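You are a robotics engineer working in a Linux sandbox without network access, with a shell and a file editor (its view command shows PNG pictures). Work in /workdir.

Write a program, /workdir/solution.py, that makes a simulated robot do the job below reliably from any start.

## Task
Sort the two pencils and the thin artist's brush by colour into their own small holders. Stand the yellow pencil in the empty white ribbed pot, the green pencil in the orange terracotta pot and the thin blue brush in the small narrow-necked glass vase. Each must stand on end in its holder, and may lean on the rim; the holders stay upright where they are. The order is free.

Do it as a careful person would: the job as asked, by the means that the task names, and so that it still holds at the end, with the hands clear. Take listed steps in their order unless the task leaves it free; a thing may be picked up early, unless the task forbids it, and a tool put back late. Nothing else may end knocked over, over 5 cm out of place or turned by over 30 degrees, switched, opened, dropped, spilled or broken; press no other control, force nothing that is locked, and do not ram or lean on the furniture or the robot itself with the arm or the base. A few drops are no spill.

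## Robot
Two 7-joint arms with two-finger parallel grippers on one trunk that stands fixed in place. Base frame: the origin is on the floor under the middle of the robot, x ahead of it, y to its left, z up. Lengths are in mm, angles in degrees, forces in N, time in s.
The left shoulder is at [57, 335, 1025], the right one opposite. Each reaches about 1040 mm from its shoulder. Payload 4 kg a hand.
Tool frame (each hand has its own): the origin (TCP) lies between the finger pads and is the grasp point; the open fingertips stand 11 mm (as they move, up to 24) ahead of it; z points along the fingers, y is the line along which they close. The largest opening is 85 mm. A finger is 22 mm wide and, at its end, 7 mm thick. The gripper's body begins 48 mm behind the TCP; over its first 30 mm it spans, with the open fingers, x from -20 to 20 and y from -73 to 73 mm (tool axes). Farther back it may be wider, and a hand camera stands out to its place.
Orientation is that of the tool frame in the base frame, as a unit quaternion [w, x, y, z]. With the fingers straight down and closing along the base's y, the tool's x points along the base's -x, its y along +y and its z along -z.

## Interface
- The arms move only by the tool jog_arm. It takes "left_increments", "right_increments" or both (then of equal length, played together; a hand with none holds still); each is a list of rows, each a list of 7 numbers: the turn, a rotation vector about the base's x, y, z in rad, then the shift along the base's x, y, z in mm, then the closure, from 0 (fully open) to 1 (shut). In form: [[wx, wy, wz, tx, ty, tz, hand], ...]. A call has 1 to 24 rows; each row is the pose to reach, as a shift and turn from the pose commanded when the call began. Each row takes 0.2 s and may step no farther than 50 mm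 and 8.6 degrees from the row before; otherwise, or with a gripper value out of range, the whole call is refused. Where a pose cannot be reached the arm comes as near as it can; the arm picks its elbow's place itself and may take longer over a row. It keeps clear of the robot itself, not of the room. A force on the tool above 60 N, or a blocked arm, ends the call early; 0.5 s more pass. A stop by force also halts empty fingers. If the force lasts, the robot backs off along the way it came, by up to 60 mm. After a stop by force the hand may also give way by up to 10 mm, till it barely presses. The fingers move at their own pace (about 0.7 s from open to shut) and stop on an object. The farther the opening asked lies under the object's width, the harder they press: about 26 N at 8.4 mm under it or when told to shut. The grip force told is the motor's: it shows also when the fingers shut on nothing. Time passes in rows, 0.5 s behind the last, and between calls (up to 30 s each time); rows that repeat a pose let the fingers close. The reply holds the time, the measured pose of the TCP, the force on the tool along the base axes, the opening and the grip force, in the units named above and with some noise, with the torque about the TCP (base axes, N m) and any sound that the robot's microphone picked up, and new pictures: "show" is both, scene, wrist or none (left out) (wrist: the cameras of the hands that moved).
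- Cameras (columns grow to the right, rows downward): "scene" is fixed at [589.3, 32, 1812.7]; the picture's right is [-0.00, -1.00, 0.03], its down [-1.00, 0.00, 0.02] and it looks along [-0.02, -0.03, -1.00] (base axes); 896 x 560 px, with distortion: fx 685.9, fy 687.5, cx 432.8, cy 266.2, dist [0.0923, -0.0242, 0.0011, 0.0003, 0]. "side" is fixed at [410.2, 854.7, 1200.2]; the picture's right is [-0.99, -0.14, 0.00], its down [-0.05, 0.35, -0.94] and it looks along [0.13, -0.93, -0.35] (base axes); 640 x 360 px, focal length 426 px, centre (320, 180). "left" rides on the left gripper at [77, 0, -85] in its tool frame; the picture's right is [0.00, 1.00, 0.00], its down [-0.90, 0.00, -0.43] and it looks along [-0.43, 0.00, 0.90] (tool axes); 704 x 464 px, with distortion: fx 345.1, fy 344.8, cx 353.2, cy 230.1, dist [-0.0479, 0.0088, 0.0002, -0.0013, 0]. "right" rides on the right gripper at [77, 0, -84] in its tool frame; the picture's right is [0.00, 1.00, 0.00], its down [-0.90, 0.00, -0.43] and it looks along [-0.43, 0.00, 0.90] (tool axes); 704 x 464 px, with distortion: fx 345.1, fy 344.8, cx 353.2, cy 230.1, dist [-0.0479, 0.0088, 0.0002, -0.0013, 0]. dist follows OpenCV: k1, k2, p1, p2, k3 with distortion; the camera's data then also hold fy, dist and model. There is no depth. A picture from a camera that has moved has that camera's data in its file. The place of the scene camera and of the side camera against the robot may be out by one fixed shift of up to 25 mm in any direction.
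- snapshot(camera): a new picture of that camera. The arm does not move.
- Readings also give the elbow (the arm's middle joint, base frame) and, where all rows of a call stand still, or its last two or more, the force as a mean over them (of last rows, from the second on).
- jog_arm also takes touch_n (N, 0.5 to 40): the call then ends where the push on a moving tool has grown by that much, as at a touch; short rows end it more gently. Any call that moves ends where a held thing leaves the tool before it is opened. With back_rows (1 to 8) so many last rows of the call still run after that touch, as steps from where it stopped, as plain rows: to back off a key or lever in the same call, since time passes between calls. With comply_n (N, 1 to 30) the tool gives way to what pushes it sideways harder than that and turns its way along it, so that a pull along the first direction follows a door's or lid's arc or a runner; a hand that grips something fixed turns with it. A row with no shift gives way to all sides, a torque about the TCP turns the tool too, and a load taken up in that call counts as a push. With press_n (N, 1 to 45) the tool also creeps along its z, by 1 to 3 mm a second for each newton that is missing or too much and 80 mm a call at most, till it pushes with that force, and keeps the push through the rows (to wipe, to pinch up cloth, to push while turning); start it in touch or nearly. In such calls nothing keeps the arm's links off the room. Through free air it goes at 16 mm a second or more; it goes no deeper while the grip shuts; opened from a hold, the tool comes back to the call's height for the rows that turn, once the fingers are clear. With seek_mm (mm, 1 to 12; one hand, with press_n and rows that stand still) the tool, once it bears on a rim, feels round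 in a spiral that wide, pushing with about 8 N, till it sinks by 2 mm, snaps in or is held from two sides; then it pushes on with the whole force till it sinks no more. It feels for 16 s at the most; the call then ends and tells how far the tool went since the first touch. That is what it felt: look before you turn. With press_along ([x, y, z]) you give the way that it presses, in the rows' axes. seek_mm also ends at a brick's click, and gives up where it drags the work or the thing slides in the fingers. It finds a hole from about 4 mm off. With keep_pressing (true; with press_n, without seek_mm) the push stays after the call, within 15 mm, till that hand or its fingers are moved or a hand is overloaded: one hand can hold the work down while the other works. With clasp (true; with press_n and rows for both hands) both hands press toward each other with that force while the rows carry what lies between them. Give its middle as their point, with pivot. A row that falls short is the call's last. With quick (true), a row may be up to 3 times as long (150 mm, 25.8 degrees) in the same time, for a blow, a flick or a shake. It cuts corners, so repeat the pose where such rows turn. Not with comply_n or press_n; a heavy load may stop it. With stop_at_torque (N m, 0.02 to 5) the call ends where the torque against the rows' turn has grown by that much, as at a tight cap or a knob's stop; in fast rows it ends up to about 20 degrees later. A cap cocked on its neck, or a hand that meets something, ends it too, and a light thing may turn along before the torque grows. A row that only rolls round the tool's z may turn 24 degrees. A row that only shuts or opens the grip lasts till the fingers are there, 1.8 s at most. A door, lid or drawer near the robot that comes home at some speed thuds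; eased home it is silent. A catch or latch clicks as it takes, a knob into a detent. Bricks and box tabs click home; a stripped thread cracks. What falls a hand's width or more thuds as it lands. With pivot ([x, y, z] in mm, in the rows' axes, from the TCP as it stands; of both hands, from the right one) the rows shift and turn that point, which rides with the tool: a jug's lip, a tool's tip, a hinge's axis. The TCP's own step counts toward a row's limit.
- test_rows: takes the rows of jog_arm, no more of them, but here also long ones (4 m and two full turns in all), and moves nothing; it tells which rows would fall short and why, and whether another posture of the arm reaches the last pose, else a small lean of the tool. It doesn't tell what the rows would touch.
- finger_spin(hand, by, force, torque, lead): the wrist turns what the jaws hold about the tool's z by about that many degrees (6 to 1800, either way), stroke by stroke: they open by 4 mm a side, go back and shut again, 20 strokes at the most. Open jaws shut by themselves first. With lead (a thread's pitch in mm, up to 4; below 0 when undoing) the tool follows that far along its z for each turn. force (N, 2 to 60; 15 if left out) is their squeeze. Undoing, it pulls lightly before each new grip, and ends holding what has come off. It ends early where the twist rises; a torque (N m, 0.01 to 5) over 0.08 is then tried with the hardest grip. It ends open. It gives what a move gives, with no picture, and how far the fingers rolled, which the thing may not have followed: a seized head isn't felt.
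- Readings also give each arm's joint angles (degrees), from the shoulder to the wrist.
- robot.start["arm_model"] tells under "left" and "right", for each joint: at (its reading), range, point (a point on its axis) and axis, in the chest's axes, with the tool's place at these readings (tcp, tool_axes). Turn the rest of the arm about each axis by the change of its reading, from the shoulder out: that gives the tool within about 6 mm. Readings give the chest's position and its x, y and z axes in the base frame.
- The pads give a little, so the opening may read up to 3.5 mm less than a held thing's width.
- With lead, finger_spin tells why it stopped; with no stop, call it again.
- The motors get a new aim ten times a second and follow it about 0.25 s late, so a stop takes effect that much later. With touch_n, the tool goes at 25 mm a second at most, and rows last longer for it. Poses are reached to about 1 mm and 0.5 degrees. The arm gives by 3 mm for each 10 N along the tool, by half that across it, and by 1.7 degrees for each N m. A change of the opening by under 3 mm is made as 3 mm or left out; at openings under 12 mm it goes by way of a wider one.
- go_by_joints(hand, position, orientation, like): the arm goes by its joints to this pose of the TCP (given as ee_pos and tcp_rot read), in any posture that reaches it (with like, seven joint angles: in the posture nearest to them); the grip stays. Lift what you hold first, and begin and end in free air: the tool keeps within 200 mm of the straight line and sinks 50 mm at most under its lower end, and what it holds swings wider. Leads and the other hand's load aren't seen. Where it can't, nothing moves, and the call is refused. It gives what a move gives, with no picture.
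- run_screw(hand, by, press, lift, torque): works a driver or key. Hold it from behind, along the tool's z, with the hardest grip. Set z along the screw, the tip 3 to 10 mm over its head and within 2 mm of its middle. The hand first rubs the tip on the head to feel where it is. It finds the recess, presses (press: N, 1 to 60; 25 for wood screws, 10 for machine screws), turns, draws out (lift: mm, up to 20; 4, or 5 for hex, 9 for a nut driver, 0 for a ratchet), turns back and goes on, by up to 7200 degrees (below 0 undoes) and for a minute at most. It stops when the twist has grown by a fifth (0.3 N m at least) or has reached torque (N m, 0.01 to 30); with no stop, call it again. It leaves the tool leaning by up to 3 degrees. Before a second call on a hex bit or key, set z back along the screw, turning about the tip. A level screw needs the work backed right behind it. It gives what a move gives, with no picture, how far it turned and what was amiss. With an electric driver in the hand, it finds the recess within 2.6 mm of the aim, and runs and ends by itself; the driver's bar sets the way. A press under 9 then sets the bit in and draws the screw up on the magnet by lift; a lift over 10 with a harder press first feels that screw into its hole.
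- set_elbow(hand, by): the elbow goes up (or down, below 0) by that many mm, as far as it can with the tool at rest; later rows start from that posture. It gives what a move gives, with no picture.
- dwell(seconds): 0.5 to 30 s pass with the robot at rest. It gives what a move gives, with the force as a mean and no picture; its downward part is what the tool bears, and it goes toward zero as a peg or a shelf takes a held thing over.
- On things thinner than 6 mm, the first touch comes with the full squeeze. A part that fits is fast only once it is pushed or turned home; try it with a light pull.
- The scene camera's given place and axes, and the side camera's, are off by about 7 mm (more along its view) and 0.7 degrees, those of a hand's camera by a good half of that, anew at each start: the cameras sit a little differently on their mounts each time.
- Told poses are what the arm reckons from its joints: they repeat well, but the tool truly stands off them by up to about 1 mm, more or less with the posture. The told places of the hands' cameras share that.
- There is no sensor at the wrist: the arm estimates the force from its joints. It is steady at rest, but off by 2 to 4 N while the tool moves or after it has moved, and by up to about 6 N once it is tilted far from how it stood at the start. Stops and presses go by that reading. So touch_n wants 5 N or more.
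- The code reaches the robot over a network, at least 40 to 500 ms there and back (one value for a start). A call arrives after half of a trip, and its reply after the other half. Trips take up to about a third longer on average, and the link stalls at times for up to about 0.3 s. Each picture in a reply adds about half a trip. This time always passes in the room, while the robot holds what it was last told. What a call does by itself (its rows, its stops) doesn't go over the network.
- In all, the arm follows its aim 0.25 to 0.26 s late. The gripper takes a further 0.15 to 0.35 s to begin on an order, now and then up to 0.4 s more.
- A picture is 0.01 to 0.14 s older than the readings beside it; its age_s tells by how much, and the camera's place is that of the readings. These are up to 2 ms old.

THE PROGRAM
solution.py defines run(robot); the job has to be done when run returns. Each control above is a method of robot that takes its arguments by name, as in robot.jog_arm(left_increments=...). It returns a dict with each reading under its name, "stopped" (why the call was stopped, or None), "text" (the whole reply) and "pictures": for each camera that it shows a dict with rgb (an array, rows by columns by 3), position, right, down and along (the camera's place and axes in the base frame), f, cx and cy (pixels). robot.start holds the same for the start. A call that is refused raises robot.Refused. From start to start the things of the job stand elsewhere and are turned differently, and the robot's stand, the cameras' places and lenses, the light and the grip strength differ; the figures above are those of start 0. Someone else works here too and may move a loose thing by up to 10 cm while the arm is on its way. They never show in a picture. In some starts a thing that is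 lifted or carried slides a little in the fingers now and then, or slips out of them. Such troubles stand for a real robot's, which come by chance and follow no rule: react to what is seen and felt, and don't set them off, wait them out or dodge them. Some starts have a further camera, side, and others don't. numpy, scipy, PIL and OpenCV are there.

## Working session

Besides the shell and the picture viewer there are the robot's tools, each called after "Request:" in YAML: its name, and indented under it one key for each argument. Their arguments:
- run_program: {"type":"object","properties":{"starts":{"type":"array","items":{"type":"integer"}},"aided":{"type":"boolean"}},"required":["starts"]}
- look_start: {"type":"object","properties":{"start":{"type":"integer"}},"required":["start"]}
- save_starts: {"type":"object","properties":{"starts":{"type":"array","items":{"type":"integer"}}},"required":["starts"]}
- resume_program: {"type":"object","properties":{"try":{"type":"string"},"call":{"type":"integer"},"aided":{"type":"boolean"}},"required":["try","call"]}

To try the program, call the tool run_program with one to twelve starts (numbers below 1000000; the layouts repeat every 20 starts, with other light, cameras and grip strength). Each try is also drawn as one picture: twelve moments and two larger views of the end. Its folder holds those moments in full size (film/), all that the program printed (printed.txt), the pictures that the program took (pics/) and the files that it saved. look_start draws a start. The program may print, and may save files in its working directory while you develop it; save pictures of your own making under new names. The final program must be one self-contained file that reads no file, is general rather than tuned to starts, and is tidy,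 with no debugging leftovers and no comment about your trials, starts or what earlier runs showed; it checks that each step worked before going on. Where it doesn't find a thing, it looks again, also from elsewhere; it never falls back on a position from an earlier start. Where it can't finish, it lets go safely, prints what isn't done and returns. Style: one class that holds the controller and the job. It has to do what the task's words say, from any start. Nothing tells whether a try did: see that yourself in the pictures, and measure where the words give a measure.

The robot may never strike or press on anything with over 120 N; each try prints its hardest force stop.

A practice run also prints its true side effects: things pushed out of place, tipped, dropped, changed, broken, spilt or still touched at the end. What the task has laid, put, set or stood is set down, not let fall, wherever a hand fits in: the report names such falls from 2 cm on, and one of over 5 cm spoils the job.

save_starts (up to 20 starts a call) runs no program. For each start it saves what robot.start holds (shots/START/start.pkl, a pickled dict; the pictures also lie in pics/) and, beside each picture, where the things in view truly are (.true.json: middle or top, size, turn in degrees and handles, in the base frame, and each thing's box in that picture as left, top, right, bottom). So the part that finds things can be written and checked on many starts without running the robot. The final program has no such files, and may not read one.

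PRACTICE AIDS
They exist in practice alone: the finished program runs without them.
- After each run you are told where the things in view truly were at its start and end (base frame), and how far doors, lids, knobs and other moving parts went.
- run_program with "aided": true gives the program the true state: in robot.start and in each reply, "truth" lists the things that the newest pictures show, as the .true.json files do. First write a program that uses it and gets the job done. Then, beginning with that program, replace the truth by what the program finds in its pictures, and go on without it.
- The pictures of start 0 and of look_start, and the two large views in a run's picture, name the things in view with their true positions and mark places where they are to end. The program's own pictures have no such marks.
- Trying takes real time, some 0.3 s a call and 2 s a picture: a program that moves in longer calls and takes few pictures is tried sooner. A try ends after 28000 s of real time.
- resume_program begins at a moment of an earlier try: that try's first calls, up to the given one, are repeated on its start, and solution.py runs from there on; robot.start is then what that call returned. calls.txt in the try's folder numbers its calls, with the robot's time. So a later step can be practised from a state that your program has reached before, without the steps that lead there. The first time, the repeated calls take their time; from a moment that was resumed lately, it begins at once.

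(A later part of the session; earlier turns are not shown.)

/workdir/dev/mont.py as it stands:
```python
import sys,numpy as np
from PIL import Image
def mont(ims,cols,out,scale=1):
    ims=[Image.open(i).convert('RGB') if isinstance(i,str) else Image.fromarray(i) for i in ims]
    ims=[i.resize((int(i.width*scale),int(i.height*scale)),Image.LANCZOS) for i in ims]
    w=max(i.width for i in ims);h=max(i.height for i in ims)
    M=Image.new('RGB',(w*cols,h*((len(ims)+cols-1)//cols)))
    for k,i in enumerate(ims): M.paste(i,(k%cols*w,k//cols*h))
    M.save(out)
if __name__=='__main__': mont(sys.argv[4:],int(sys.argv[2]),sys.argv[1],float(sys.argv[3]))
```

```bash
cd /workdir && cat dev/p3_find.py; cat dev/dbg.py dev/trace.py; cat dev/logs.py
```

```text
# ---------------------------------------------------------------------------- finding things

def tint_map(view, tint):
    """Per pixel, how strongly it shows a colour: about 0.2 on the paint, 0 or less on wood."""
    r, g, b = np.moveaxis(cv2.GaussianBlur(view.rgb, (0, 0), 0.6) * np.float32(view.gain), -1, 0)
    excess = {"yellow": lambda: np.minimum(2 * g - r - b, 2.5 * (r - b) - 2 * (g - b)),
              "green": lambda: g - np.maximum(r, b),
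              "blue": lambda: b - np.maximum(r, g),
              "clay": lambda: r + b - 2 * g - 2 * np.maximum(b - 0.8 * g, 0),
              "grey": lambda: 0.7 * (1.8 * np.min([r, g, b], axis=0) - np.max([r, g, b], axis=0)),
              "wood": lambda: np.minimum(r - g, g - b),
              "pale": lambda: b - g}[tint]()
    return excess / (r + g + b + 30)


def strongest_line(image, points, view, length, through=None):
    """The straight run of thin colour that best fills a length: its middle and direction."""
    values, seen = sample(view, points, image)
    across, down = points[0, 1] - points[0, 0], points[1, 0] - points[0, 0]
    step = np.linalg.norm(across)
    disc = cv2.getStructuringElement(cv2.MORPH_ELLIPSE, (int(8 / step) * 2 + 1,) * 2)
    thin = np.minimum(cv2.morphologyEx(values, cv2.MORPH_TOPHAT, disc), values + 0.02)
    r, c = np.nonzero((thin > 0.055) & seen)
    if len(r) * step ** 2 < 100:
        return None
    found, best = None, 0
    for a in np.radians(np.arange(0, 180, 1.5)):
        way = unit(across) * np.cos(a) + unit(down) * np.sin(a)
        side = unit(down) * np.cos(a) - unit(across) * np.sin(a)
        u, v = points[r, c] @ way, points[r, c] @ side
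        u0, v0 = u.min() - length, v.min() - 8
        counts = np.zeros((int((v.max() - v0) / 2) + 5, int((u.max() + length - u0) / 6) + 1), np.float32)
        np.add.at(counts, (((v - v0) / 2).astype(int), ((u - u0) / 6).astype(int)), step ** 2)
        filled = np.sqrt(np.clip(cv2.blur(counts, (1, 3)) / 12, 0, 1))
        cover = cv2.blur(filled, (int(length / 12) * 2 + 1, 1))
        if through is not None:
            cover[np.abs(v0 + 2 * np.arange(len(cover)) - through @ side) > 25] = 0
        i, j = np.unravel_index(cover.argmax(), cover.shape)
        if cover[i, j] > best:
            best, normal = cover[i, j], np.cross(way, side)
            found = (way * (u0 + 6 * j + 3) + side * (v0 + 2 * i + 1)
                     + normal * (points[0, 0] @ normal), way)
    return found


def trace_paint(view, stick, points, through=None):
    """The painted part of a stick on the plane of a grid of points.

    Gives its two ends, the share between them that shows paint, and the mass of colour along it."""
    image = tint_map(view, stick["tint"])
    length = stick["paint"][1] - stick["paint"][0]
    line = strongest_line(image, points, view, length, through)
    if line is None:
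        return None
    middle, way = line
    normal = unit(np.cross(points[0, 1] - points[0, 0], points[1, 0] - points[0, 0]))
    along, across = np.arange(-length, length), np.arange(-13, 13.1, 0.5)
    for _ in range(3):
        side = np.cross(normal, way)
        strip = middle + along[:, None, None] * way + across[:, None] * side
        values, seen = sample(view, strip, image)
        values = cv2.blur(values, (1, 3))
        flanks = np.maximum(values[:, :7].mean(1), values[:, -7:].mean(1))
        core = values[:, 16:-16].max(1)
        seen = seen[:, 20:-20].all(1)
        strength = np.minimum(core - flanks, core + 0.03) * seen
        level = np.percentile(strength[np.abs(along) < length / 2], 75)
        painted = strength > max(0.4 * level, 0.035)
        runs, count = ndimage.label(ndimage.binary_closing(painted, np.ones(11)) | painted)
        if not count:
            return None
        run = runs == np.bincount(runs[painted]).argmax()
        used = run & painted
        if used.sum() < 40:
            return None
        body = np.maximum(values - ((core + np.maximum(flanks, -0.1)) / 2)[:, None], 0)[:, 8:-8]
        centres = body @ across[8:-8] / (body.sum(1) + 1e-6)
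        weights = np.ones(used.sum())
        for _ in range(4):
            slope, offset = np.polyfit(along[used], centres[used], 1, w=weights)
            weights = 1 / np.hypot(1, (centres[used] - offset - slope * along[used]) / 0.4)
        ends = middle + along[run][[0, -1], None] * (way + slope * side) + offset * side
        middle, way = ends.mean(0), unit(way + slope * side)
    return Record(ends=ends, length=np.linalg.norm(ends[1] - ends[0]), cover=used.sum() / run.sum(),
                  masses=body[run].sum(1))


def find_lying(view, stick, near=None):
    """A stick lying on the table and seen whole: its blunt end and the way to its other end."""
    z = TABLE + stick["radius"]
    points = (level_grid((280, -650), (800, 1300), z, 1.5) if near is None
              else level_grid(near[:2] - 190, (380, 380), z, 1.0))
    paint = trace_paint(view, stick, points)
    start, stop = stick["paint"]
    if paint is None or paint.cover < 0.8 or not -stick["faint"] < paint.length - (stop - start) < 14:
        return None
    way = unit(paint.ends[1] - paint.ends[0])
    flanks = np.linspace(*paint.ends, 30) + np.array([[[10]], [[-10]]]) * np.cross(UP, way)
    if (sample(view, flanks, tint_map(view, "wood"))[0] > 0.03).mean(1).min() < 0.4:
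        return None
    if stick["reversible"]:
        beyond = np.arange(3, 21)[:, None] * way
        pale = sample(view, np.array([paint.ends[0] - beyond, paint.ends[1] + beyond]),
                      tint_map(view, "pale"))[0].mean(1)
        way *= 1 if pale[0] > pale[1] else -1
        blunt = paint.ends.mean(0) - way * (start + stop) / 2
    else:
        third = len(paint.masses) // 3
        forwards = paint.masses[:third].mean() < paint.masses[-third:].mean()
        way *= 1 if forwards else -1
        blunt = paint.ends[int(forwards)] - way * stop
    middle = blunt + way * stick["length"] / 2
    return Record(blunt=blunt, way=way, middle=middle, flat=True, blur=float(footprint(view, middle)))


def find_agreed(views, stick):
    """A lying stick on which two views agree, as the sharpest of them shows it; or None."""
    found = [lying for lying in (find_lying(view, stick) for view in views) if lying is not None]
    agreed = [a for a, b in itertools.permutations(found, 2)
              if np.linalg.norm(a.middle - b.middle) < 10 and angle_between(a.way, b.way) < 5]
    return min(agreed, default=None, key=lambda lying: lying.blur)


def thin_colour(view, stick, near, benefit=0.03):
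    """Per pixel, from 0 to 1, how clearly it shows a thin line of the stick's colour.

    benefit is the tint that is granted to a line which shows no colour at all."""
    size = int(view.focal[0] * 9 / np.linalg.norm(near - view.position)) * 2 + 3
    image = tint_map(view, stick["tint"])
    thin = np.minimum(cv2.morphologyEx(image, cv2.MORPH_TOPHAT, np.ones((size, size))), image + benefit)
    return np.clip(cv2.GaussianBlur(cv2.dilate(thin, np.ones((3, 3))), (0, 0), 1) / 0.08, 0, 1)


def find_propped(views, stick, near):
    """A stick in any position, by the points of the room that three views show in its colour.

    Its upper end is taken for the point, and a hidden part is supposed to lie below."""
    points = np.vstack([level_grid(near[:2] - 210, (420, 420), z, 3) for z in np.arange(3, 200, 3) + TABLE])
    votes = sum(np.multiply(*sample(view, points, thin_colour(view, stick, near))) for view in views)
    cloud = points[votes > max(2.6, 0.8 * votes.max())]
    if len(cloud) < 20:
        return None
    best, inliers = 9, None
    for a, b in cloud[np.random.default_rng(0).integers(len(cloud), size=(500, 2))]:
        if 25 < np.linalg.norm(b - a) < 170:
            cells = ((cloud - (a + b) / 2) @ unit(b - a)) // 5
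            aside = np.linalg.norm(np.cross(cloud - a, unit(b - a)), axis=1) + 100 * (np.abs(cells) > 30)
            thin = np.setdiff1d(cells[aside < 4], cells[(aside > 12) & (aside < 22)])
            if len(thin) > best:
                best, inliers = len(thin), cloud[(aside < 8) & np.isin(cells, thin)]
    if inliers is None:
        return None
    centre = inliers.mean(0)
    way = np.linalg.svd(inliers - centre, full_matrices=False)[2][0]
    way *= np.copysign(1, way[2])
    blunt = centre + way * (np.percentile((inliers - centre) @ way, 98) - stick["paint"][1])
    return Record(blunt=blunt, way=way, middle=blunt + way * stick["length"] / 2, flat=False)


def rim_map(view, holder, points):
    """For each point of a level grid, how well the holder's rim shows round it (up to 1), and
    what share of that rim is in view."""
    step = np.linalg.norm(points[0, 1] - points[0, 0])
    gap = 2.8 if holder["tint"] is None else 4.5
    pad = int((holder["ring"] + gap) / step) + 2
    rows, columns = points.shape[:2]
    wide = grid(points[0, 0] - (pad * step, pad * step, 0), (0, step, 0), (step, 0, 0),
                columns + 2 * pad, rows + 2 * pad)
    grey, seen = sample(view, wide, log_grey(view))
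    seen = np.float32(seen & (footprint(view, wide) < 1.2 * gap))

    def moved(image, radius, way):
        shift = np.float32([[1, 0, pad + radius * way[1] / step], [0, 1, pad + radius * way[0] / step]])
        return cv2.warpAffine(image, shift, (columns, rows), flags=cv2.INTER_LINEAR | cv2.WARP_INVERSE_MAP)

    if holder["tint"] is not None:
        tinted = np.clip(sample(view, wide, tint_map(view, holder["tint"]))[0] / 0.08, 0, 1)
    total, share, colour = (np.zeros((rows, columns), np.float32) for _ in range(3))
    for way in map(heading, range(0, 360, 12)):
        inner, on, outer = (moved(grey, holder["ring"] + d, way) for d in (-gap, 0, gap))
        here = moved(seen, holder["ring"], way)
        if holder["tint"] is None:
            total += here * np.tanh(np.maximum(np.minimum(inner, outer) - on, -0.03) / 0.2)
        else:
            colour_step = moved(tinted, holder["ring"], way) - moved(tinted, holder["ring"] + gap, way)
            outside = np.maximum(np.tanh((on - outer) / 0.15), 1.5 * colour_step - 0.5)
            total += here * (np.tanh((on - inner) / 0.15) + outside) / 2
            colour += here * moved(tinted, 0.8 * holder["ring"], way)
        share += here
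    score = total / np.maximum(share, 20)
    if holder["tint"] is not None:
        score *= np.clip(2.5 * colour / np.maximum(share, 1) - 1, 0, 1)
    return score, share / 30


def find_rim(views, holder, near=None, reach=130):
    """The middle of the holder's rim as the views agree on it, or None."""
    step = 1.0 if holder["tint"] is None else 2.0
    points = (level_grid((300, -700), (850, 1300), holder["rim"], step) if near is None
              else level_grid(near[:2] - reach, (2 * reach,) * 2, holder["rim"], step))
    votes = np.zeros(points.shape[:2], np.float32)
    for view in views:
        score, share = rim_map(view, holder, points)
        votes += (cv2.dilate(score, np.ones((3, 3))) - 0.2) * (share > 0.6)
    centre = points[np.unravel_index(votes.argmax(), votes.shape)]
    points = level_grid(centre[:2] - 6, (12, 12), holder["rim"], 0.5)
    information, weighted, scores = np.zeros((2, 2)), np.zeros(2), []
    for view in views:
        score, share = rim_map(view, holder, points)
        peak = find_peak(score)
        if peak is None or score.max() < 0.4 or share.mean() < 0.6:
            continue
        sight = centre - view.position
        way = unit(sight)
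        weight = (np.eye(3) - np.outer(way, way))[:2, :2] * score.max() / (1 + (sight @ sight) / 300 ** 2)
        information += weight
        weighted += weight @ (points[0, 0, :2] + 0.5 * peak)
        scores.append(float(score.max()))
    if not scores:
        return None
    return Record(centre=np.r_[np.linalg.solve(information, weighted), holder["rim"]], count=len(scores))


def find_standing(views, stick, holder, rim):
    """Foot and top of the stick if two views show it standing in the holder, else None.

    Lines across the rim are tried too, so that a stick which lies there isn't mistaken."""
    slack = holder["mouth"] - stick["radius"]
    ring = np.array([heading(a) for a in np.arange(0, 360, 4 if slack > 10 else 45)])
    feet = level_grid(-np.full(2, holder["base"]), (2 * holder["base"],) * 2, 0, holder["base"] / 7)
    feet = feet[np.linalg.norm(feet, axis=-1) <= holder["base"]] + (rim[0], rim[1], holder["floor"])
    feet = np.vstack([feet, rim + 8 * UP + (holder["mouth"] + 35) * ring])
    ways = unit(rim + slack * ring - feet[:, None]).reshape(-1, 3)
    feet = np.repeat(feet, len(ring), axis=0)
    start, stop = stick["paint"]
    along = np.linspace(start + 4 if stick["reversible"] else 70, stop - 6, 24)
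    points = feet[:, None] + along[:, None] * ways[:, None]
    benefit = 0.07 if stick["tint"] == "green" else 0.03  # Against the light, green is nearly black.
    scores = []
    for view in views:
        values, weights = sample(view, points, thin_colour(view, stick, rim, benefit))
        if holder["tint"] is not None:
            # Inside a pot the paint shows only through the mouth, and in the pot's own colour.
            sight = view.position - points
            crossing = points + sight * ((rim[2] - points[..., 2]) / sight[..., 2])[..., None]
            through_mouth = np.linalg.norm(crossing - rim, axis=-1) < holder["mouth"]
            weights = weights * np.where(points[..., 2] > rim[2] - 5, 1, 0.25 * through_mouth)
        scores.append((values * weights).sum(1) / (weights.sum(1) + 1))
    scores = np.sort(scores, axis=0)[::-1]
    best = (scores[1] + 0.3 * scores.sum(0)).argmax()
    if scores[1, best] < 0.6 or feet[best, 2] > rim[2]:
        return None
    return feet[best], feet[best] + stick["length"] * ways[best]


import pickle, time, builtins
DET=open('detail.txt','w')
def print(*a):
    builtins.print(*a,file=DET,flush=True)
    if str(a[0]).startswith(('Not done',)): builtins.print(*a)
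LOG=[]; FORCES=[]
_look=Sorter.look; _note=Sorter.note; _survey=Sorter.survey; _go=Sorter.go; _mc=Sorter.map_clutter
np.set_printoptions(suppress=True,linewidth=200,precision=1)
def slim(v):
    d=dict(vars(v)); d['rgb']=cv2.imencode('.png',d['rgb'])[1]; del d['clear']; return d
def dlook(s,c):
    r=s.robot.snapshot(camera=c); v=make_view(r['pictures'][c],c); mount(v,s.mounts[c]); v.gain=s.gains[c]
    v.truth=r.get('truth'); v.poses={h:s.pose(h) for h in SIDE}; v.n=len(LOG); v.clock=s.clock
    v.held={h:None if s.held[h] is None else dict(vars(s.held[h])) for h in SIDE}; v.rims=dict(s.rims)
    v.tag=sys._getframe(1).f_code.co_name
    LOG.append(v); return v
def dnote(s,r):
    s.clock=r.get('clock',getattr(s,'clock',0)); s.reply=r
    if r.get('stopped'): print('   STOP',s.clock,r['stopped'])
    return _note(s,r)
def dgo(s,h,q):
    t=s.clock
    try: _go(s,h,q)
    except s.robot.Refused as e: print('   REFUSED',h,q,e); raise
    FORCES.append(round(float(np.linalg.norm(s.readings[h+'_force'])),1))
    if np.abs(s.joints(h)-q).max()>30: print('   go differs',h,q,s.joints(h))
def dsurvey(s):
    t=time.process_time(); _survey(s)
    for v in LOG: mount(v,s.mounts[v.camera]); v.gain=s.gains[v.camera]
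    print('survey',s.clock,'cpu',round(time.process_time()-t),{k:v for k,v in s.rims.items()})
def dmc(s,P):
    _mc(s,P); np.savez_compressed('clutter.npz',c=s.clutter.astype(np.float16))
import sys
Sorter.look=dlook; Sorter.note=dnote; Sorter.go=dgo; Sorter.survey=dsurvey; Sorter.map_clutter=dmc
def run(robot):
    s=Sorter(robot)
    try: s.work()
    finally:
        print('forces',sorted(FORCES)[-5:])
        pickle.dump(dict(views=[slim(v) for v in LOG],survey=[slim(v) for v in getattr(s,'survey_views',[])],rims=s.rims,mounts=s.mounts),open('log.pkl','wb'))

def tr(T):
    return [[int(x) for x in t['centre']] for t in T or [] if t['name'] in('pencil','art brush') and t['centre'][2]>900]
def wrapm(name,fmt):
    f=getattr(Sorter,name)
    def g(s,*a,**k):
        try: r=f(s,*a,**k)
        except RuntimeError as e: print(f' {s.clock} {name} raised {e}'); raise
        print(f' {s.clock} {name}',fmt(s,a,r)); return r
    setattr(Sorter,name,g)
def hs(s,h):
    H=s.held[h]
    if H is None: return None
    p,R=s.pose(h); return f'w={s.opening(h)} tip {H.tip[::2]} ang {np.degrees(np.arctan2(H.way[0],-H.way[2])):.1f} mid {p+R@(H.tip+H.way*H.stick["length"]/2)}'
LY=lambda r: r and f'{r.middle} {bearing(r.way):.1f} up {np.degrees(np.arcsin(r.way[2])):.0f}'
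wrapm('locate_stick',lambda s,a,r:(a[1]['tint'],LY(r)))
wrapm('plan_pick',lambda s,a,r:[(p.hand[0],int(p.flipped),p.tilt,round(float(p.cost),1)) for p in r[:4]])
wrapm('lower',lambda s,a,r:(round(float(r),1),s.readings[a[0]+'_force']))
wrapm('check_rim',lambda s,a,r:r)
wrapm('pick',lambda s,a,r:(a[2].hand,s.readings[a[2].hand+'_grip_force'],hs(s,a[2].hand)))
wrapm('fetch',lambda s,a,r:'ok')
wrapm('close_views',lambda s,a,r:(a[0],[v.n for v in r]))
wrapm('plan_fetch',lambda s,a,r:(len(r),[(p.hand[0],p.p,p.rot[:,2],round(float(p.cost),1)) for p in r[:2]]))
wrapm('plan_lay',lambda s,a,r:(len(r),[(p.p,round(float(p.cost),1)) for p in r[:2]]))
wrapm('carry',lambda s,a,r:(hs(s,a[0]),r[:,2].round(2).tolist()))
wrapm('measure_hold',lambda s,a,r:(r,hs(s,a[0]),tr(a[1].truth),a[1].n))
wrapm('confirm',lambda s,a,r:(a[1]['tint'],r and (np.mean(s.standing[a[1]['name']],0),round(angle_between(np.diff(s.standing[a[1]['name']],axis=0)[0],UP)))))
_n2=Sorter.note
def n3(s,r):
    if r.get('stopped') and 'as much as was asked' in r['stopped']:
        s.clock=r['clock']; return _note(s,r)
    return _n2(s,r)
Sorter.note=n3
import pickle,sys,glob; sys.path.insert(0,'/workdir/dev')
from lib import *
from mont import mont
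np.set_printoptions(suppress=True,linewidth=200,precision=1)
def fat(d):
    v=Record(**d); v.rgb=cv2.imdecode(v.rgb,1)
    v.clear=make_view(dict(rgb=v.rgb,position=v.position,right=v.axes[:,0],down=v.axes[:,1],along=v.axes[:,2],f=v.focal[0],cx=v.centre[0],cy=v.centre[1]),v.camera).clear
    return v
def loadlog(d):
    L=pickle.load(open(f'/workdir/runs/{d}/log.pkl','rb'))
    L['views']=[fat(v) for v in L['views']]; L['survey']=[fat(v) for v in L['survey']]; return L
def lab(v):
    im=v.rgb.copy(); cv2.putText(im,f'{v.n} {v.camera} {v.tag} {v.clock}',(4,18),0,.6,(255,255,0),2); return im
if __name__=='__main__':
    L=loadlog(sys.argv[1])
    if len(sys.argv)==2: print([(v.n,v.camera[0],v.tag,v.clock) for v in L['views']])
    else: mont([lab(L['views'][int(i)]) for i in sys.argv[4:]],int(sys.argv[2]),'/workdir/v.png',float(sys.argv[3]))
```

```bash
cd /workdir && python3 -c "
import cv2,numpy as np
n=['064_left','066_left','150_left','153_left','241_right','262_left']
ims=[cv2.imread(f'runs/029_start203/pics/{x}.png') for x in n]
cv2.imwrite('v.png',np.vstack([np.hstack(ims[i:i+2]) for i in (0,2,4)]))"
```

```text
(no output)
```

View /workdir/v.png

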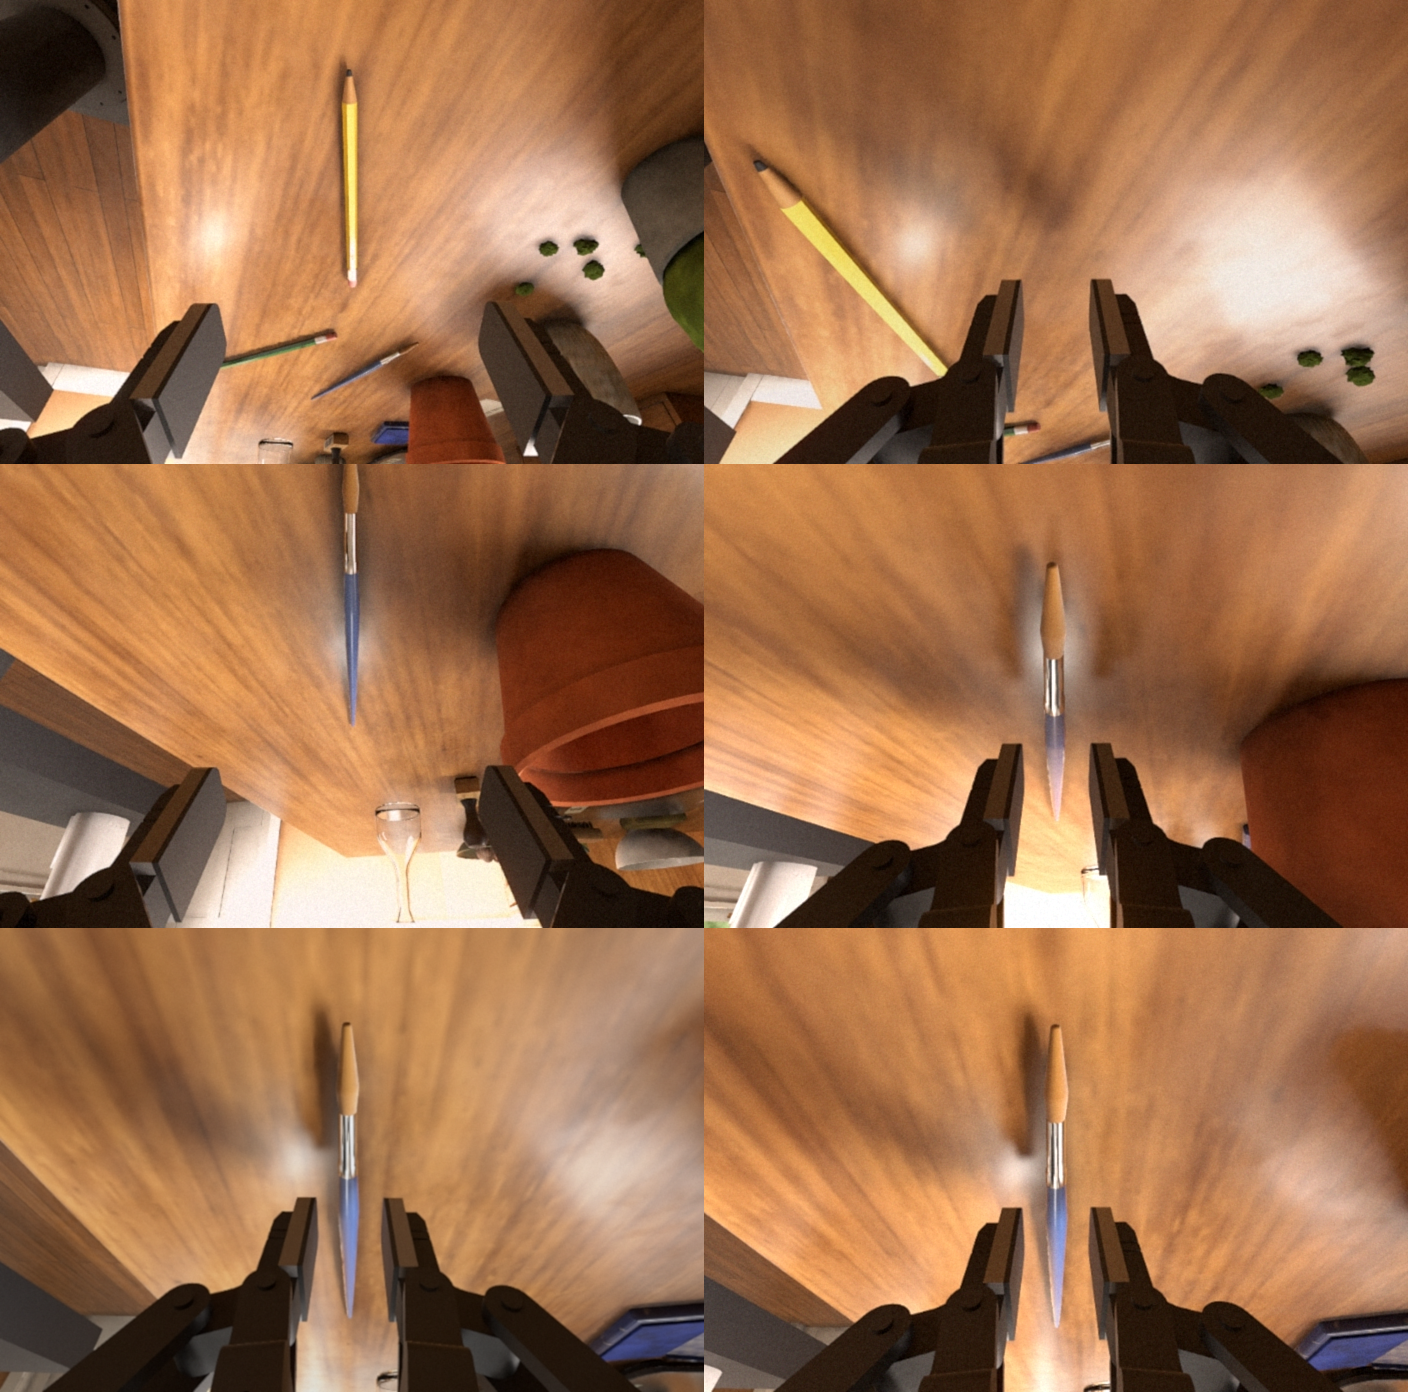

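View /workdir/runs/029_start200/film.png

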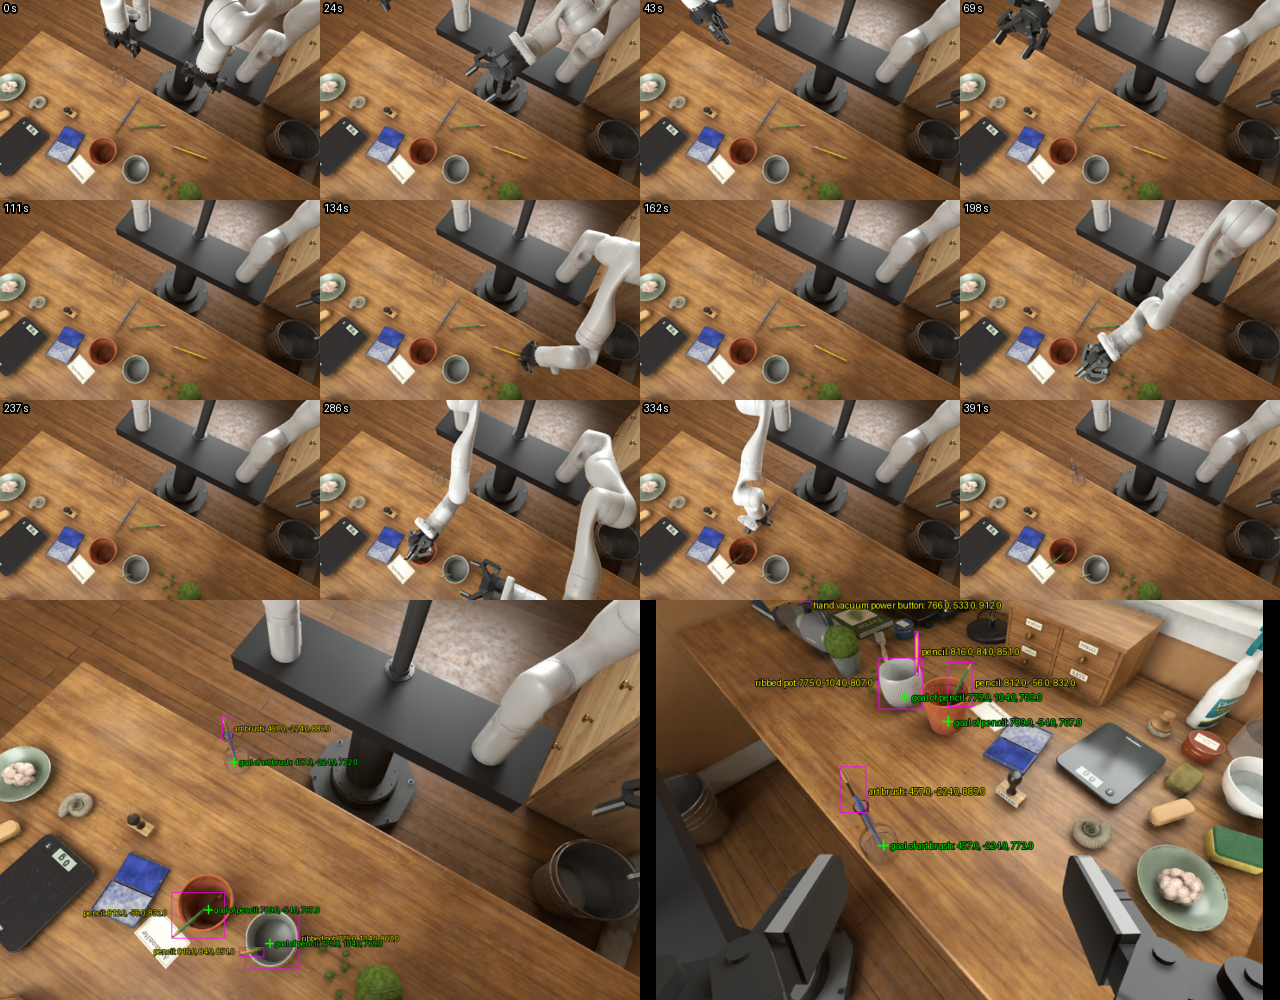

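View /workdir/runs/029_start208/film.png

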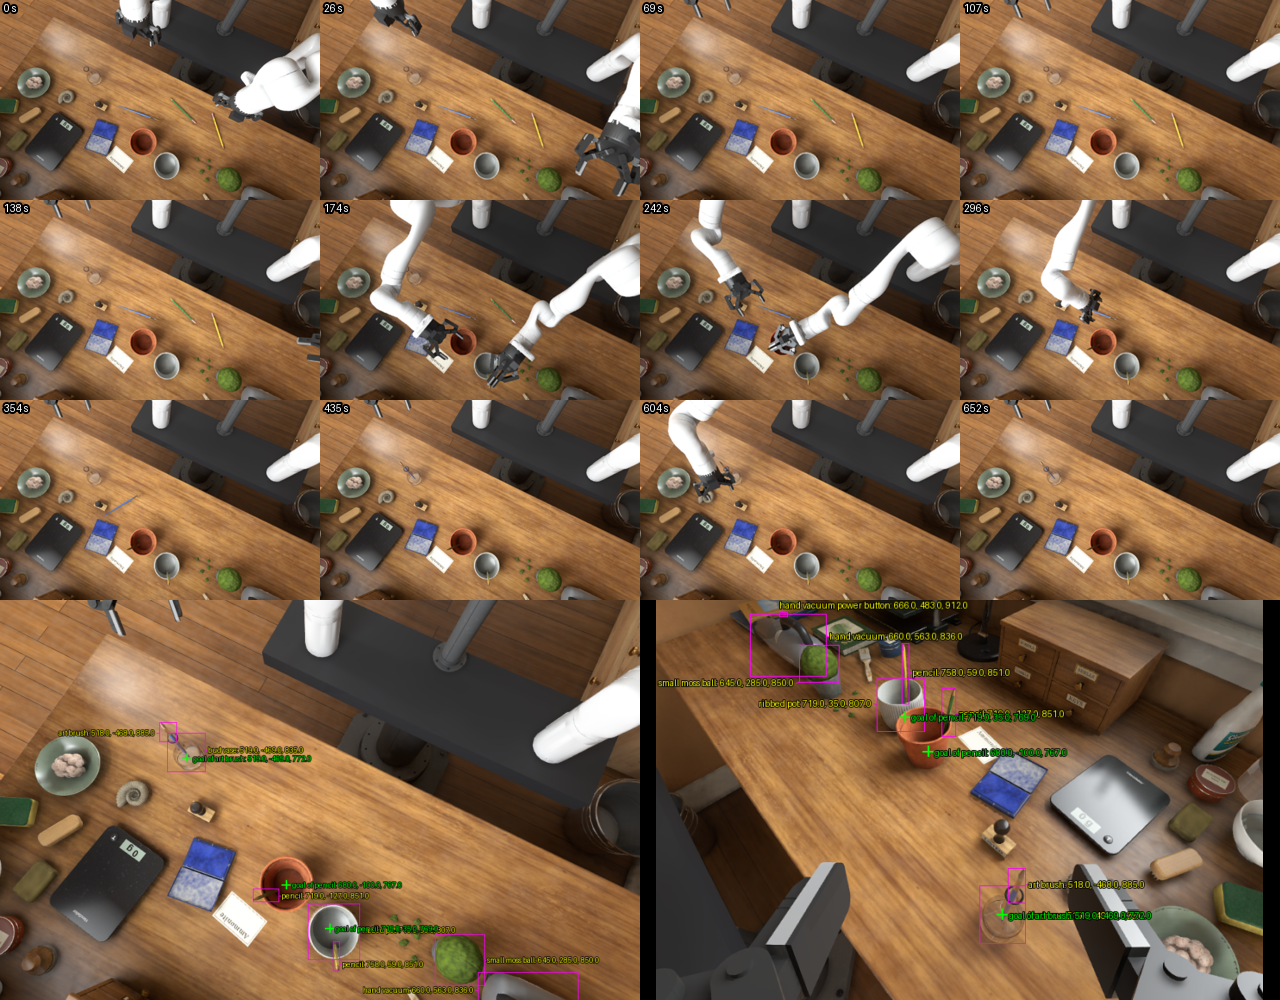

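```bash
cd /workdir && cat dev/p4_ctl.py; cat dev/build.sh; cat dev/brief.sh; cat dev/ed.py
```

```text
# ---------------------------------------------------------------------------- the job

def run(robot):
    Sorter(robot).work()


class Sorter:
    """Controller and job. A step that goes wrong raises RuntimeError and is taken up again."""

    def __init__(self, robot):
        self.robot = robot
        self.readings = {}
        self.note(robot.start)
        chest = np.array(robot.start["chest position"]), np.array(robot.start["chest axes"])
        self.arms = {h: make_arm(robot.start["arm_model"][h], *chest) for h in SIDE}
        self.closure = {h: 0.0 for h in SIDE}
        self.held = {h: None for h in SIDE}
        self.trail = {h: [] for h in SIDE}
        self.mounts = {c: np.zeros(6) for c in CAMERAS}
        self.gains = {c: np.ones(3) for c in CAMERAS}
        self.clutter = None
        self.front = 0.0
        self.rims = {}
        self.standing = {}
        self.lying = {}
        self.last_seen = {}
        self.tries = {stick["name"]: 0 for stick, _ in JOBS}

    # ------------------------------------------------------------------------ readings

    def note(self, reply):
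        self.readings.update({k: v for k, v in reply.items() if k.startswith(tuple(SIDE))})
        return reply.get("stopped")

    def pose(self, hand):
        w, x, y, z = self.readings[f"{hand}_tcp_rot"]
        return np.array(self.readings[f"{hand}_ee_pos"]), Rotation.from_quat([x, y, z, w]).as_matrix()

    def joints(self, hand):
        return np.array(self.readings[f"{hand}_joint angles"])

    def opening(self, hand):
        return self.readings[f"{hand}_gripper_width"]

    def look(self, camera):
        view = make_view(self.robot.snapshot(camera=camera)["pictures"][camera], camera)
        mount(view, self.mounts[camera])
        view.gain = self.gains[camera]
        return view

    # ------------------------------------------------------------------------ clearance

    def room_gap(self, points):
        """Distance from points to the nearest clutter or holder, the table left out."""
        gap = np.full(points.shape[:-1], 500.0)
        if self.clutter is not None:
            cells = np.clip((points - ROOM_CORNER) // CELL, 0, np.array(ROOM_CELLS) - 1).astype(int)
            gap = self.clutter[cells[..., 0], cells[..., 1], cells[..., 2]]
        for _, holder in JOBS:
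            if holder["name"] in self.rims:
                aside = np.linalg.norm(points[..., :2] - self.rims[holder["name"]][:2], axis=-1)
                for radius, top in holder["outline"]:
                    out, over = aside - radius, points[..., 2] - top
                    gap = np.minimum(gap, np.hypot(np.maximum(out, 0), np.maximum(over, 0)))
        for foot, top in self.standing.values():
            along = np.clip((points - foot) @ (top - foot) / ((top - foot) @ (top - foot)), 0, 1)
            nearest = foot + along[..., None] * (top - foot)
            gap = np.minimum(gap, np.linalg.norm(points - nearest, axis=-1) - 14)
        return gap

    def body(self, hand, q=None):
        """Spheres that cover an arm and what it holds, as it stands or in a given posture."""
        p, rot, points, _ = forward(self.arms[hand], self.joints(hand) if q is None else q)
        centres, radii = arm_spheres(self.arms[hand], p, rot, points[3], self.opening(hand))
        if self.held[hand] is not None:
            centres = np.vstack([centres, p + self.stick_points(self.held[hand]) @ rot.T])
            radii = np.r_[radii, np.full(len(centres) - len(radii), 15)]
        return centres, radii

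    @staticmethod
    def stick_points(hold):
        return hold.tip + np.linspace(0, hold.stick["length"], 9)[:, None] * hold.way

    def crowding(self, hand, p, rot, elbow, opening, other):
        """Cost of an arm's nearness to the room, the trunk and the other arm's spheres, if those
        are given; infinite where it would touch."""
        centres, radii = arm_spheres(self.arms[hand], p, rot, elbow, opening)
        gap = self.room_gap(centres) - radii
        gap[..., 6:] = np.minimum(gap[..., 6:], centres[..., 6:, 2] - radii[6:] - TABLE)
        gap = np.minimum(gap, np.linalg.norm(centres[..., :2], axis=-1) - radii - 90)
        to_base = centres[..., :-5, :] - self.arms[hand].shoulder
        to_base[..., 2] = np.maximum(to_base[..., 2], 0)
        gap[..., :-5] = np.minimum(gap[..., :-5], np.linalg.norm(to_base, axis=-1) - radii[:-5] - 70)
        if other is not None:
            for centre, radius in zip(*other):
                gap = np.minimum(gap, np.linalg.norm(centres - centre, axis=-1) - radii - radius - 25)
        wanted = np.where(centres[..., 2] > 1050, 80, 35)
        cost = (np.maximum(1 - gap / wanted, 0) ** 2).sum(-1) * 2
        return np.where(gap.min(-1) < 2, np.inf, cost)

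    def rate(self, hand, stages, other=None):
        """Best posture for each of n candidates that pass through stages (p, rot, opening).

        Gives the joint angles (stages, n, 7) and the costs (n)."""
        solved = [postures(self.arms[hand], p, rot) for p, rot, _ in stages]
        total = sum(cost for _, _, cost in solved) / len(stages)
        for (a, _, _), (b, _, _) in zip(solved, solved[1:]):
            total += ((a - b) ** 2).sum(-1) / 90 ** 2
        total[total > np.sort(total, axis=1)[:, 7:8]] = np.inf
        for (p, rot, opening), (_, elbow, _) in zip(stages, solved):
            n, k = np.nonzero(np.isfinite(total))
            total[n, k] += self.crowding(hand, p[n], rot[n], elbow[n, k], opening, other)
        near = (((solved[0][0] - self.joints(hand)) / 400) ** 2).sum(-1)
        n, k = np.arange(len(total)), (total + near).argmin(1)
        return np.array([q[n, k] for q, _, _ in solved]), total[n, k]

    # ------------------------------------------------------------------------ motion

    def rows(self, hand, goals, step):
        """Poses from the present one through the goals, in steps that jog_arm takes."""
        p, rot = self.pose(hand)
        path = []
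        for goal, goal_rot in goals:
            swing = Rotation.from_matrix(goal_rot @ rot.T).as_rotvec()
            count = int(max(np.linalg.norm(goal - p), np.linalg.norm(swing) * 300) / step) + 1
            path += [(p + (goal - p) * t, Rotation.from_rotvec(swing * t).as_matrix() @ rot)
                     for t in np.arange(1, count + 1) / count]
            p, rot = goal, goal_rot
        return path

    def increments(self, hand, path):
        p, rot = self.pose(hand)
        return {f"{hand}_increments": [
            np.r_[Rotation.from_matrix(r @ rot.T).as_rotvec(), x - p, self.closure[hand]].tolist()
            for x, r in path]}

    def glide(self, hand, *goals, step=30, touch=None):
        """Move in straight lines through the goals (p, rot). Tells whether a touch ended it."""
        path = self.rows(hand, goals, step)
        extra = {} if touch is None else {"touch_n": touch}
        for i in range(0, len(path), 24):
            stopped = self.note(self.robot.jog_arm(**self.increments(hand, path[i:i + 24]), **extra))
            self.check_hold(hand, stopped)
            if stopped and touch is None:
                raise RuntimeError(f"the {hand} arm was stopped: {stopped}")
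            if stopped:
                return True
        short = self.pose(hand)[0] - goals[-1][0]
        if touch is not None and 3 < np.linalg.norm(short) < 40:
            # Held up by a push too soft to count as a touch: take the pressure off.
            self.nudge(hand, short.tolist(), rows=1)
            return True
        if np.linalg.norm(short) > 8:
            raise RuntimeError(f"the {hand} hand fell short of its goal")
        return False

    def nudge(self, hand, shift, rows):
        row = [0, 0, 0, *shift, self.closure[hand]]
        self.note(self.robot.jog_arm(**{f"{hand}_increments": [row] * rows}))

    def fingers(self, hand, opening):
        self.closure[hand] = 1 - opening / FULL_OPENING
        self.nudge(hand, (0, 0, 0), rows=6)

    def check_hold(self, hand, stopped):
        if self.held[hand] is not None and (self.opening(hand) < 1.2 or "left the tool" in (stopped or "")):
            name, self.held[hand] = self.held[hand].stick["name"], None
            self.last_seen[name] = self.pose(hand)[0]
            raise RuntimeError(f"the {name} has slipped out of the fingers")

    def route_cost(self, hand, stops):
        """Cost of moving by the joints through a list of postures."""
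        q = np.vstack([np.linspace(a, b, int(np.abs(a - b).max() / 4) + 2)[1:]
                       for a, b in zip(stops, stops[1:])])
        p, rot, points, _ = forward(self.arms[hand], q)
        other = self.body(OTHER[hand])
        cost = self.crowding(hand, p, rot, points[:, 3], self.opening(hand), other)
        cost += (np.maximum(np.abs(p[:, 1]) - 700, 0) / 50) ** 2 + (np.maximum(p[:, 2] - 1350, 0) / 50) ** 2
        if self.held[hand] is not None:
            stick = p[:, None] + self.stick_points(self.held[hand]) @ np.swapaxes(rot, 1, 2)
            gap = np.minimum(self.room_gap(stick), stick[..., 2] - TABLE).min(1)
            for centre, radius in zip(*other):
                gap = np.minimum(gap, np.linalg.norm(stick - centre, axis=-1).min(1) - radius - 20)
            cost += np.where(gap < 8, np.inf, 3 * np.maximum(1 - gap / 45, 0) ** 2)
            cost += np.maximum(self.front + 60 - stick[..., 0].mean(1), 0) / 40
        return cost.max() + cost.sum() / 10 + len(q) / 30 + 0.3 * len(stops)

    def routes(self, hand, goal):
        """Clear ways from the present posture to the goal's, the best first."""
        arm, start = self.arms[hand], self.joints(hand)

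        def shifted(q, by):
            p, rot = forward(arm, q)[:2]
            options, _, cost = postures(arm, (p + by)[None], rot[None])
            cost = cost[0] + ((options[0] - q) ** 2).sum(-1) / 30 ** 2
            return [options[0, cost.argmin()]] if np.isfinite(cost.min()) else []

        shifts = [(0, 0, 90), (-80, 0, 160), (-60, 150 * SIDE[hand], 130), (-140, -50 * SIDE[hand], 20)]
        leads, tails = ([[]] + [shifted(q, by) for by in shifts] for q in (start, goal))
        options = [a + b for a in leads for b in tails]
        options += [shifted((start + goal) / 2, by) for by in shifts + [(100, 0, 60), (0, 0, 250)]]
        costs = [self.route_cost(hand, [start] + via + [goal]) for via in options]
        return [options[i] + [goal] for i in np.argsort(costs) if np.isfinite(costs[i])]

    def swing(self, hand, goal):
        """Go by the joints to a posture, on a way that is clear. Tells whether it got there."""
        self.back_out(hand)
        for attempt in range(3):
            routes = self.routes(hand, goal)
            if len(routes) <= attempt:
                return False
            try:
                for stop in routes[attempt]:
                    start = self.joints(hand)
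                    for q in np.linspace(start, stop, int(np.abs(stop - start).max() / 75) + 2)[1:]:
                        self.advance(hand, q)
                return True
            except self.robot.Refused:
                continue
        return False

    def advance(self, hand, q):
        """One leg of a way. An arm that bears on something after it goes back, and all clutter
        gets a wider berth from then on."""
        start = self.joints(hand)
        self.go(hand, q)
        if np.linalg.norm(self.readings[f"{hand}_force"]) > 15:
            self.go(hand, start)
            if self.clutter is not None:
                self.clutter -= CELL
            raise RuntimeError(f"the {hand} arm has brushed against something")
        self.trail[hand] = self.trail[hand][-2:] + [start]

    def back_out(self, hand):
        """Take an arm that stands too close to something back the way it came."""
        while self.trail[hand]:
            elbow = np.array(self.readings[f"{hand}_elbow"])
            if np.isfinite(self.crowding(hand, *self.pose(hand), elbow, self.opening(hand), None)):
                return
            self.go(hand, self.trail[hand].pop())

    def go(self, hand, q):
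        p, rot = forward(self.arms[hand], q)[:2]
        stopped = self.note(self.robot.go_by_joints(
            hand=hand, position=p.tolist(), like=q.tolist(),
            orientation=np.roll(Rotation.from_matrix(rot).as_quat(), 1).tolist()))
        self.check_hold(hand, stopped)
        if stopped:
            raise RuntimeError(f"the {hand} arm was stopped: {stopped}")

    def visit(self, hand, p, yaw, pitch):
        """Bring the hand to a pose in free air. Tells whether it got there."""
        p, rot = np.array(p, float), hand_axes(yaw, pitch)
        if np.abs(self.pose(hand)[0] - p).max() < 10 and np.abs(self.pose(hand)[1] - rot).max() < 0.05:
            return True
        q, cost = self.rate(hand, [(p[None], rot[None], self.opening(hand))], self.body(OTHER[hand]))
        return bool(np.isfinite(cost[0])) and self.swing(hand, q[0, 0])

    def park(self, hand):
        return self.visit(hand, (410, 480 * SIDE[hand], 1180), -45 * SIDE[hand], 60)

    # ------------------------------------------------------------------------ survey

    def survey(self):
        """Look the table over, calibrate the cameras, find the holders and map the clutter."""
        views = [make_view(self.robot.start["pictures"][h], h) for h in SIDE]
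        triples = []
        p, rot = self.pose("right")
        self.glide("right", (np.array([440, -430, 1170.0]), rot))
        for hand, side in SIDE.items():
            if self.visit(hand, (520, 170 * side, 1130), -90 * side, 35):
                views.append(self.look(hand))
            for p, pitch in (((520, 170 * side, 1180), 42), ((600, 200 * side, 1230), 78)):
                if self.visit(hand, p, 0, pitch):
                    triples.append(self.look_thrice(hand))
                    views += triples[-1][::2]
            if self.park(hand):
                views.append(self.look(hand))
        views.append(self.look("scene"))
        errors, left_over = calibrate(views)
        if left_over > 3 or not triples:
            raise RuntimeError("the cameras could not be calibrated")
        self.mounts = dict(zip(CAMERAS, errors))
        for _, view, _ in triples:
            mount(view, self.mounts[view.camera])
        self.balance_colours(views)
        for _, holder in JOBS:
            rim = find_rim(views, holder)
            if rim is not None and rim.count >= 2:
                self.rims[holder["name"]] = rim.centre
        self.map_clutter([stereo_points(*pair) for triple in triples
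                          for pair in itertools.combinations(triple, 2)])

    def look_thrice(self, hand):
        """Pictures from the corners of a small triangle that lies across the camera's view."""
        views = [self.look(hand)]
        p, rot = self.pose(hand)
        for shift in ((-30 * SIDE[hand], -52, 0), (-60 * SIDE[hand], 0, 0)):
            self.glide(hand, (p + views[0].told_axes @ shift, rot), step=20)
            views.append(self.look(hand))
        return views

    def balance_colours(self, views):
        """Gains for each camera that give the table its usual colour."""
        points = level_grid((450, -400), (250, 800), TABLE, 4)
        for camera in CAMERAS:
            own = [view for view in views if view.camera == camera]
            wood = np.median(np.vstack([rgb[seen] for rgb, seen in
                                        (sample(view, points, view.rgb) for view in own)]), axis=0)
            self.gains[camera] = np.clip(np.array([1.42, 1, 0.62]) * wood[1] / wood, 0.8, 1.25)
            for view in own:
                view.gain = self.gains[camera]

    def map_clutter(self, clouds):
        """The table's front edge, and a distance field of all on it but for the holders.

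        A surface counts where two stereo pairs show it. Low things are taken as solid down
        to the table; high ones, whose undersides aren't seen, get a wide berth."""
        points = np.vstack(clouds)
        self.front = np.percentile(points[np.abs(points[:, 2] - TABLE) < 8, 0], 0.2)
        solid, votes = np.zeros(ROOM_CELLS, bool), np.zeros(ROOM_CELLS, int)
        for points in clouds:
            keep = (points[:, 2] > TABLE + 22) & (points[:, 0] > 380)
            for _, holder in JOBS:
                if holder["name"] in self.rims:
                    aside = np.linalg.norm(points[:, :2] - self.rims[holder["name"]][:2], axis=1)
                    keep &= (aside > holder["outline"][0][0] + 25) | (points[:, 2] > holder["rim"] + 50)
            cells = (points[keep] - ROOM_CORNER) / CELL
            counts = np.histogramdd(cells, ROOM_CELLS, [(0, n) for n in ROOM_CELLS])[0]
            surface = (counts > 0) & (ndimage.uniform_filter(counts, 3) * 27 > 15)
            solid |= surface
            votes += ndimage.maximum_filter(surface, 3)
        solid &= votes >= 2
        high = ROOM_CORNER[2] + CELL * np.arange(ROOM_CELLS[2]) > 1000
        low = np.maximum.accumulate((solid & ~high)[..., ::-1], axis=2)[..., ::-1]
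        self.clutter = np.minimum(*(ndimage.distance_transform_edt(~part, CELL) - berth
                                    for part, berth in ((low, 4), (solid & high, 24))))
cd /workdir; cat dev/p1_head.py dev/p2_cam.py dev/p3_find.py dev/p4_ctl.py dev/p5_job.py dev/p6_job.py > dev/lib.py
cat dev/lib.py "$@" > solution.py; python3 -m py_compile solution.py
for d in "$@"; do for e in /workdir/runs/$d; do echo "## $(basename $e) $(grep -c 'pick (' $e/detail.txt) picks, $(grep forces $e/detail.txt | sed 's/.*, /maxF /;s/]//'), refused $(grep -c REFUSED $e/detail.txt)"; grep -h "again\|differs\|Not done\|STOP" $e/detail.txt | grep -v "left the tool" | cut -c1-130 | sort | uniq -c; done; done
def sub(f,a,b,n=1):
    f='/workdir/dev/'+f
    s=open(f).read(); assert a in s,(f,a); open(f,'w').write(s.replace(a,b,n))
def between(f,a,b,new):
    f='/workdir/dev/'+f
    s=open(f).read(); i=s.index(a); j=s.index(b,i+1) if b else len(s); open(f,'w').write(s[:i]+new+s[j:])
```

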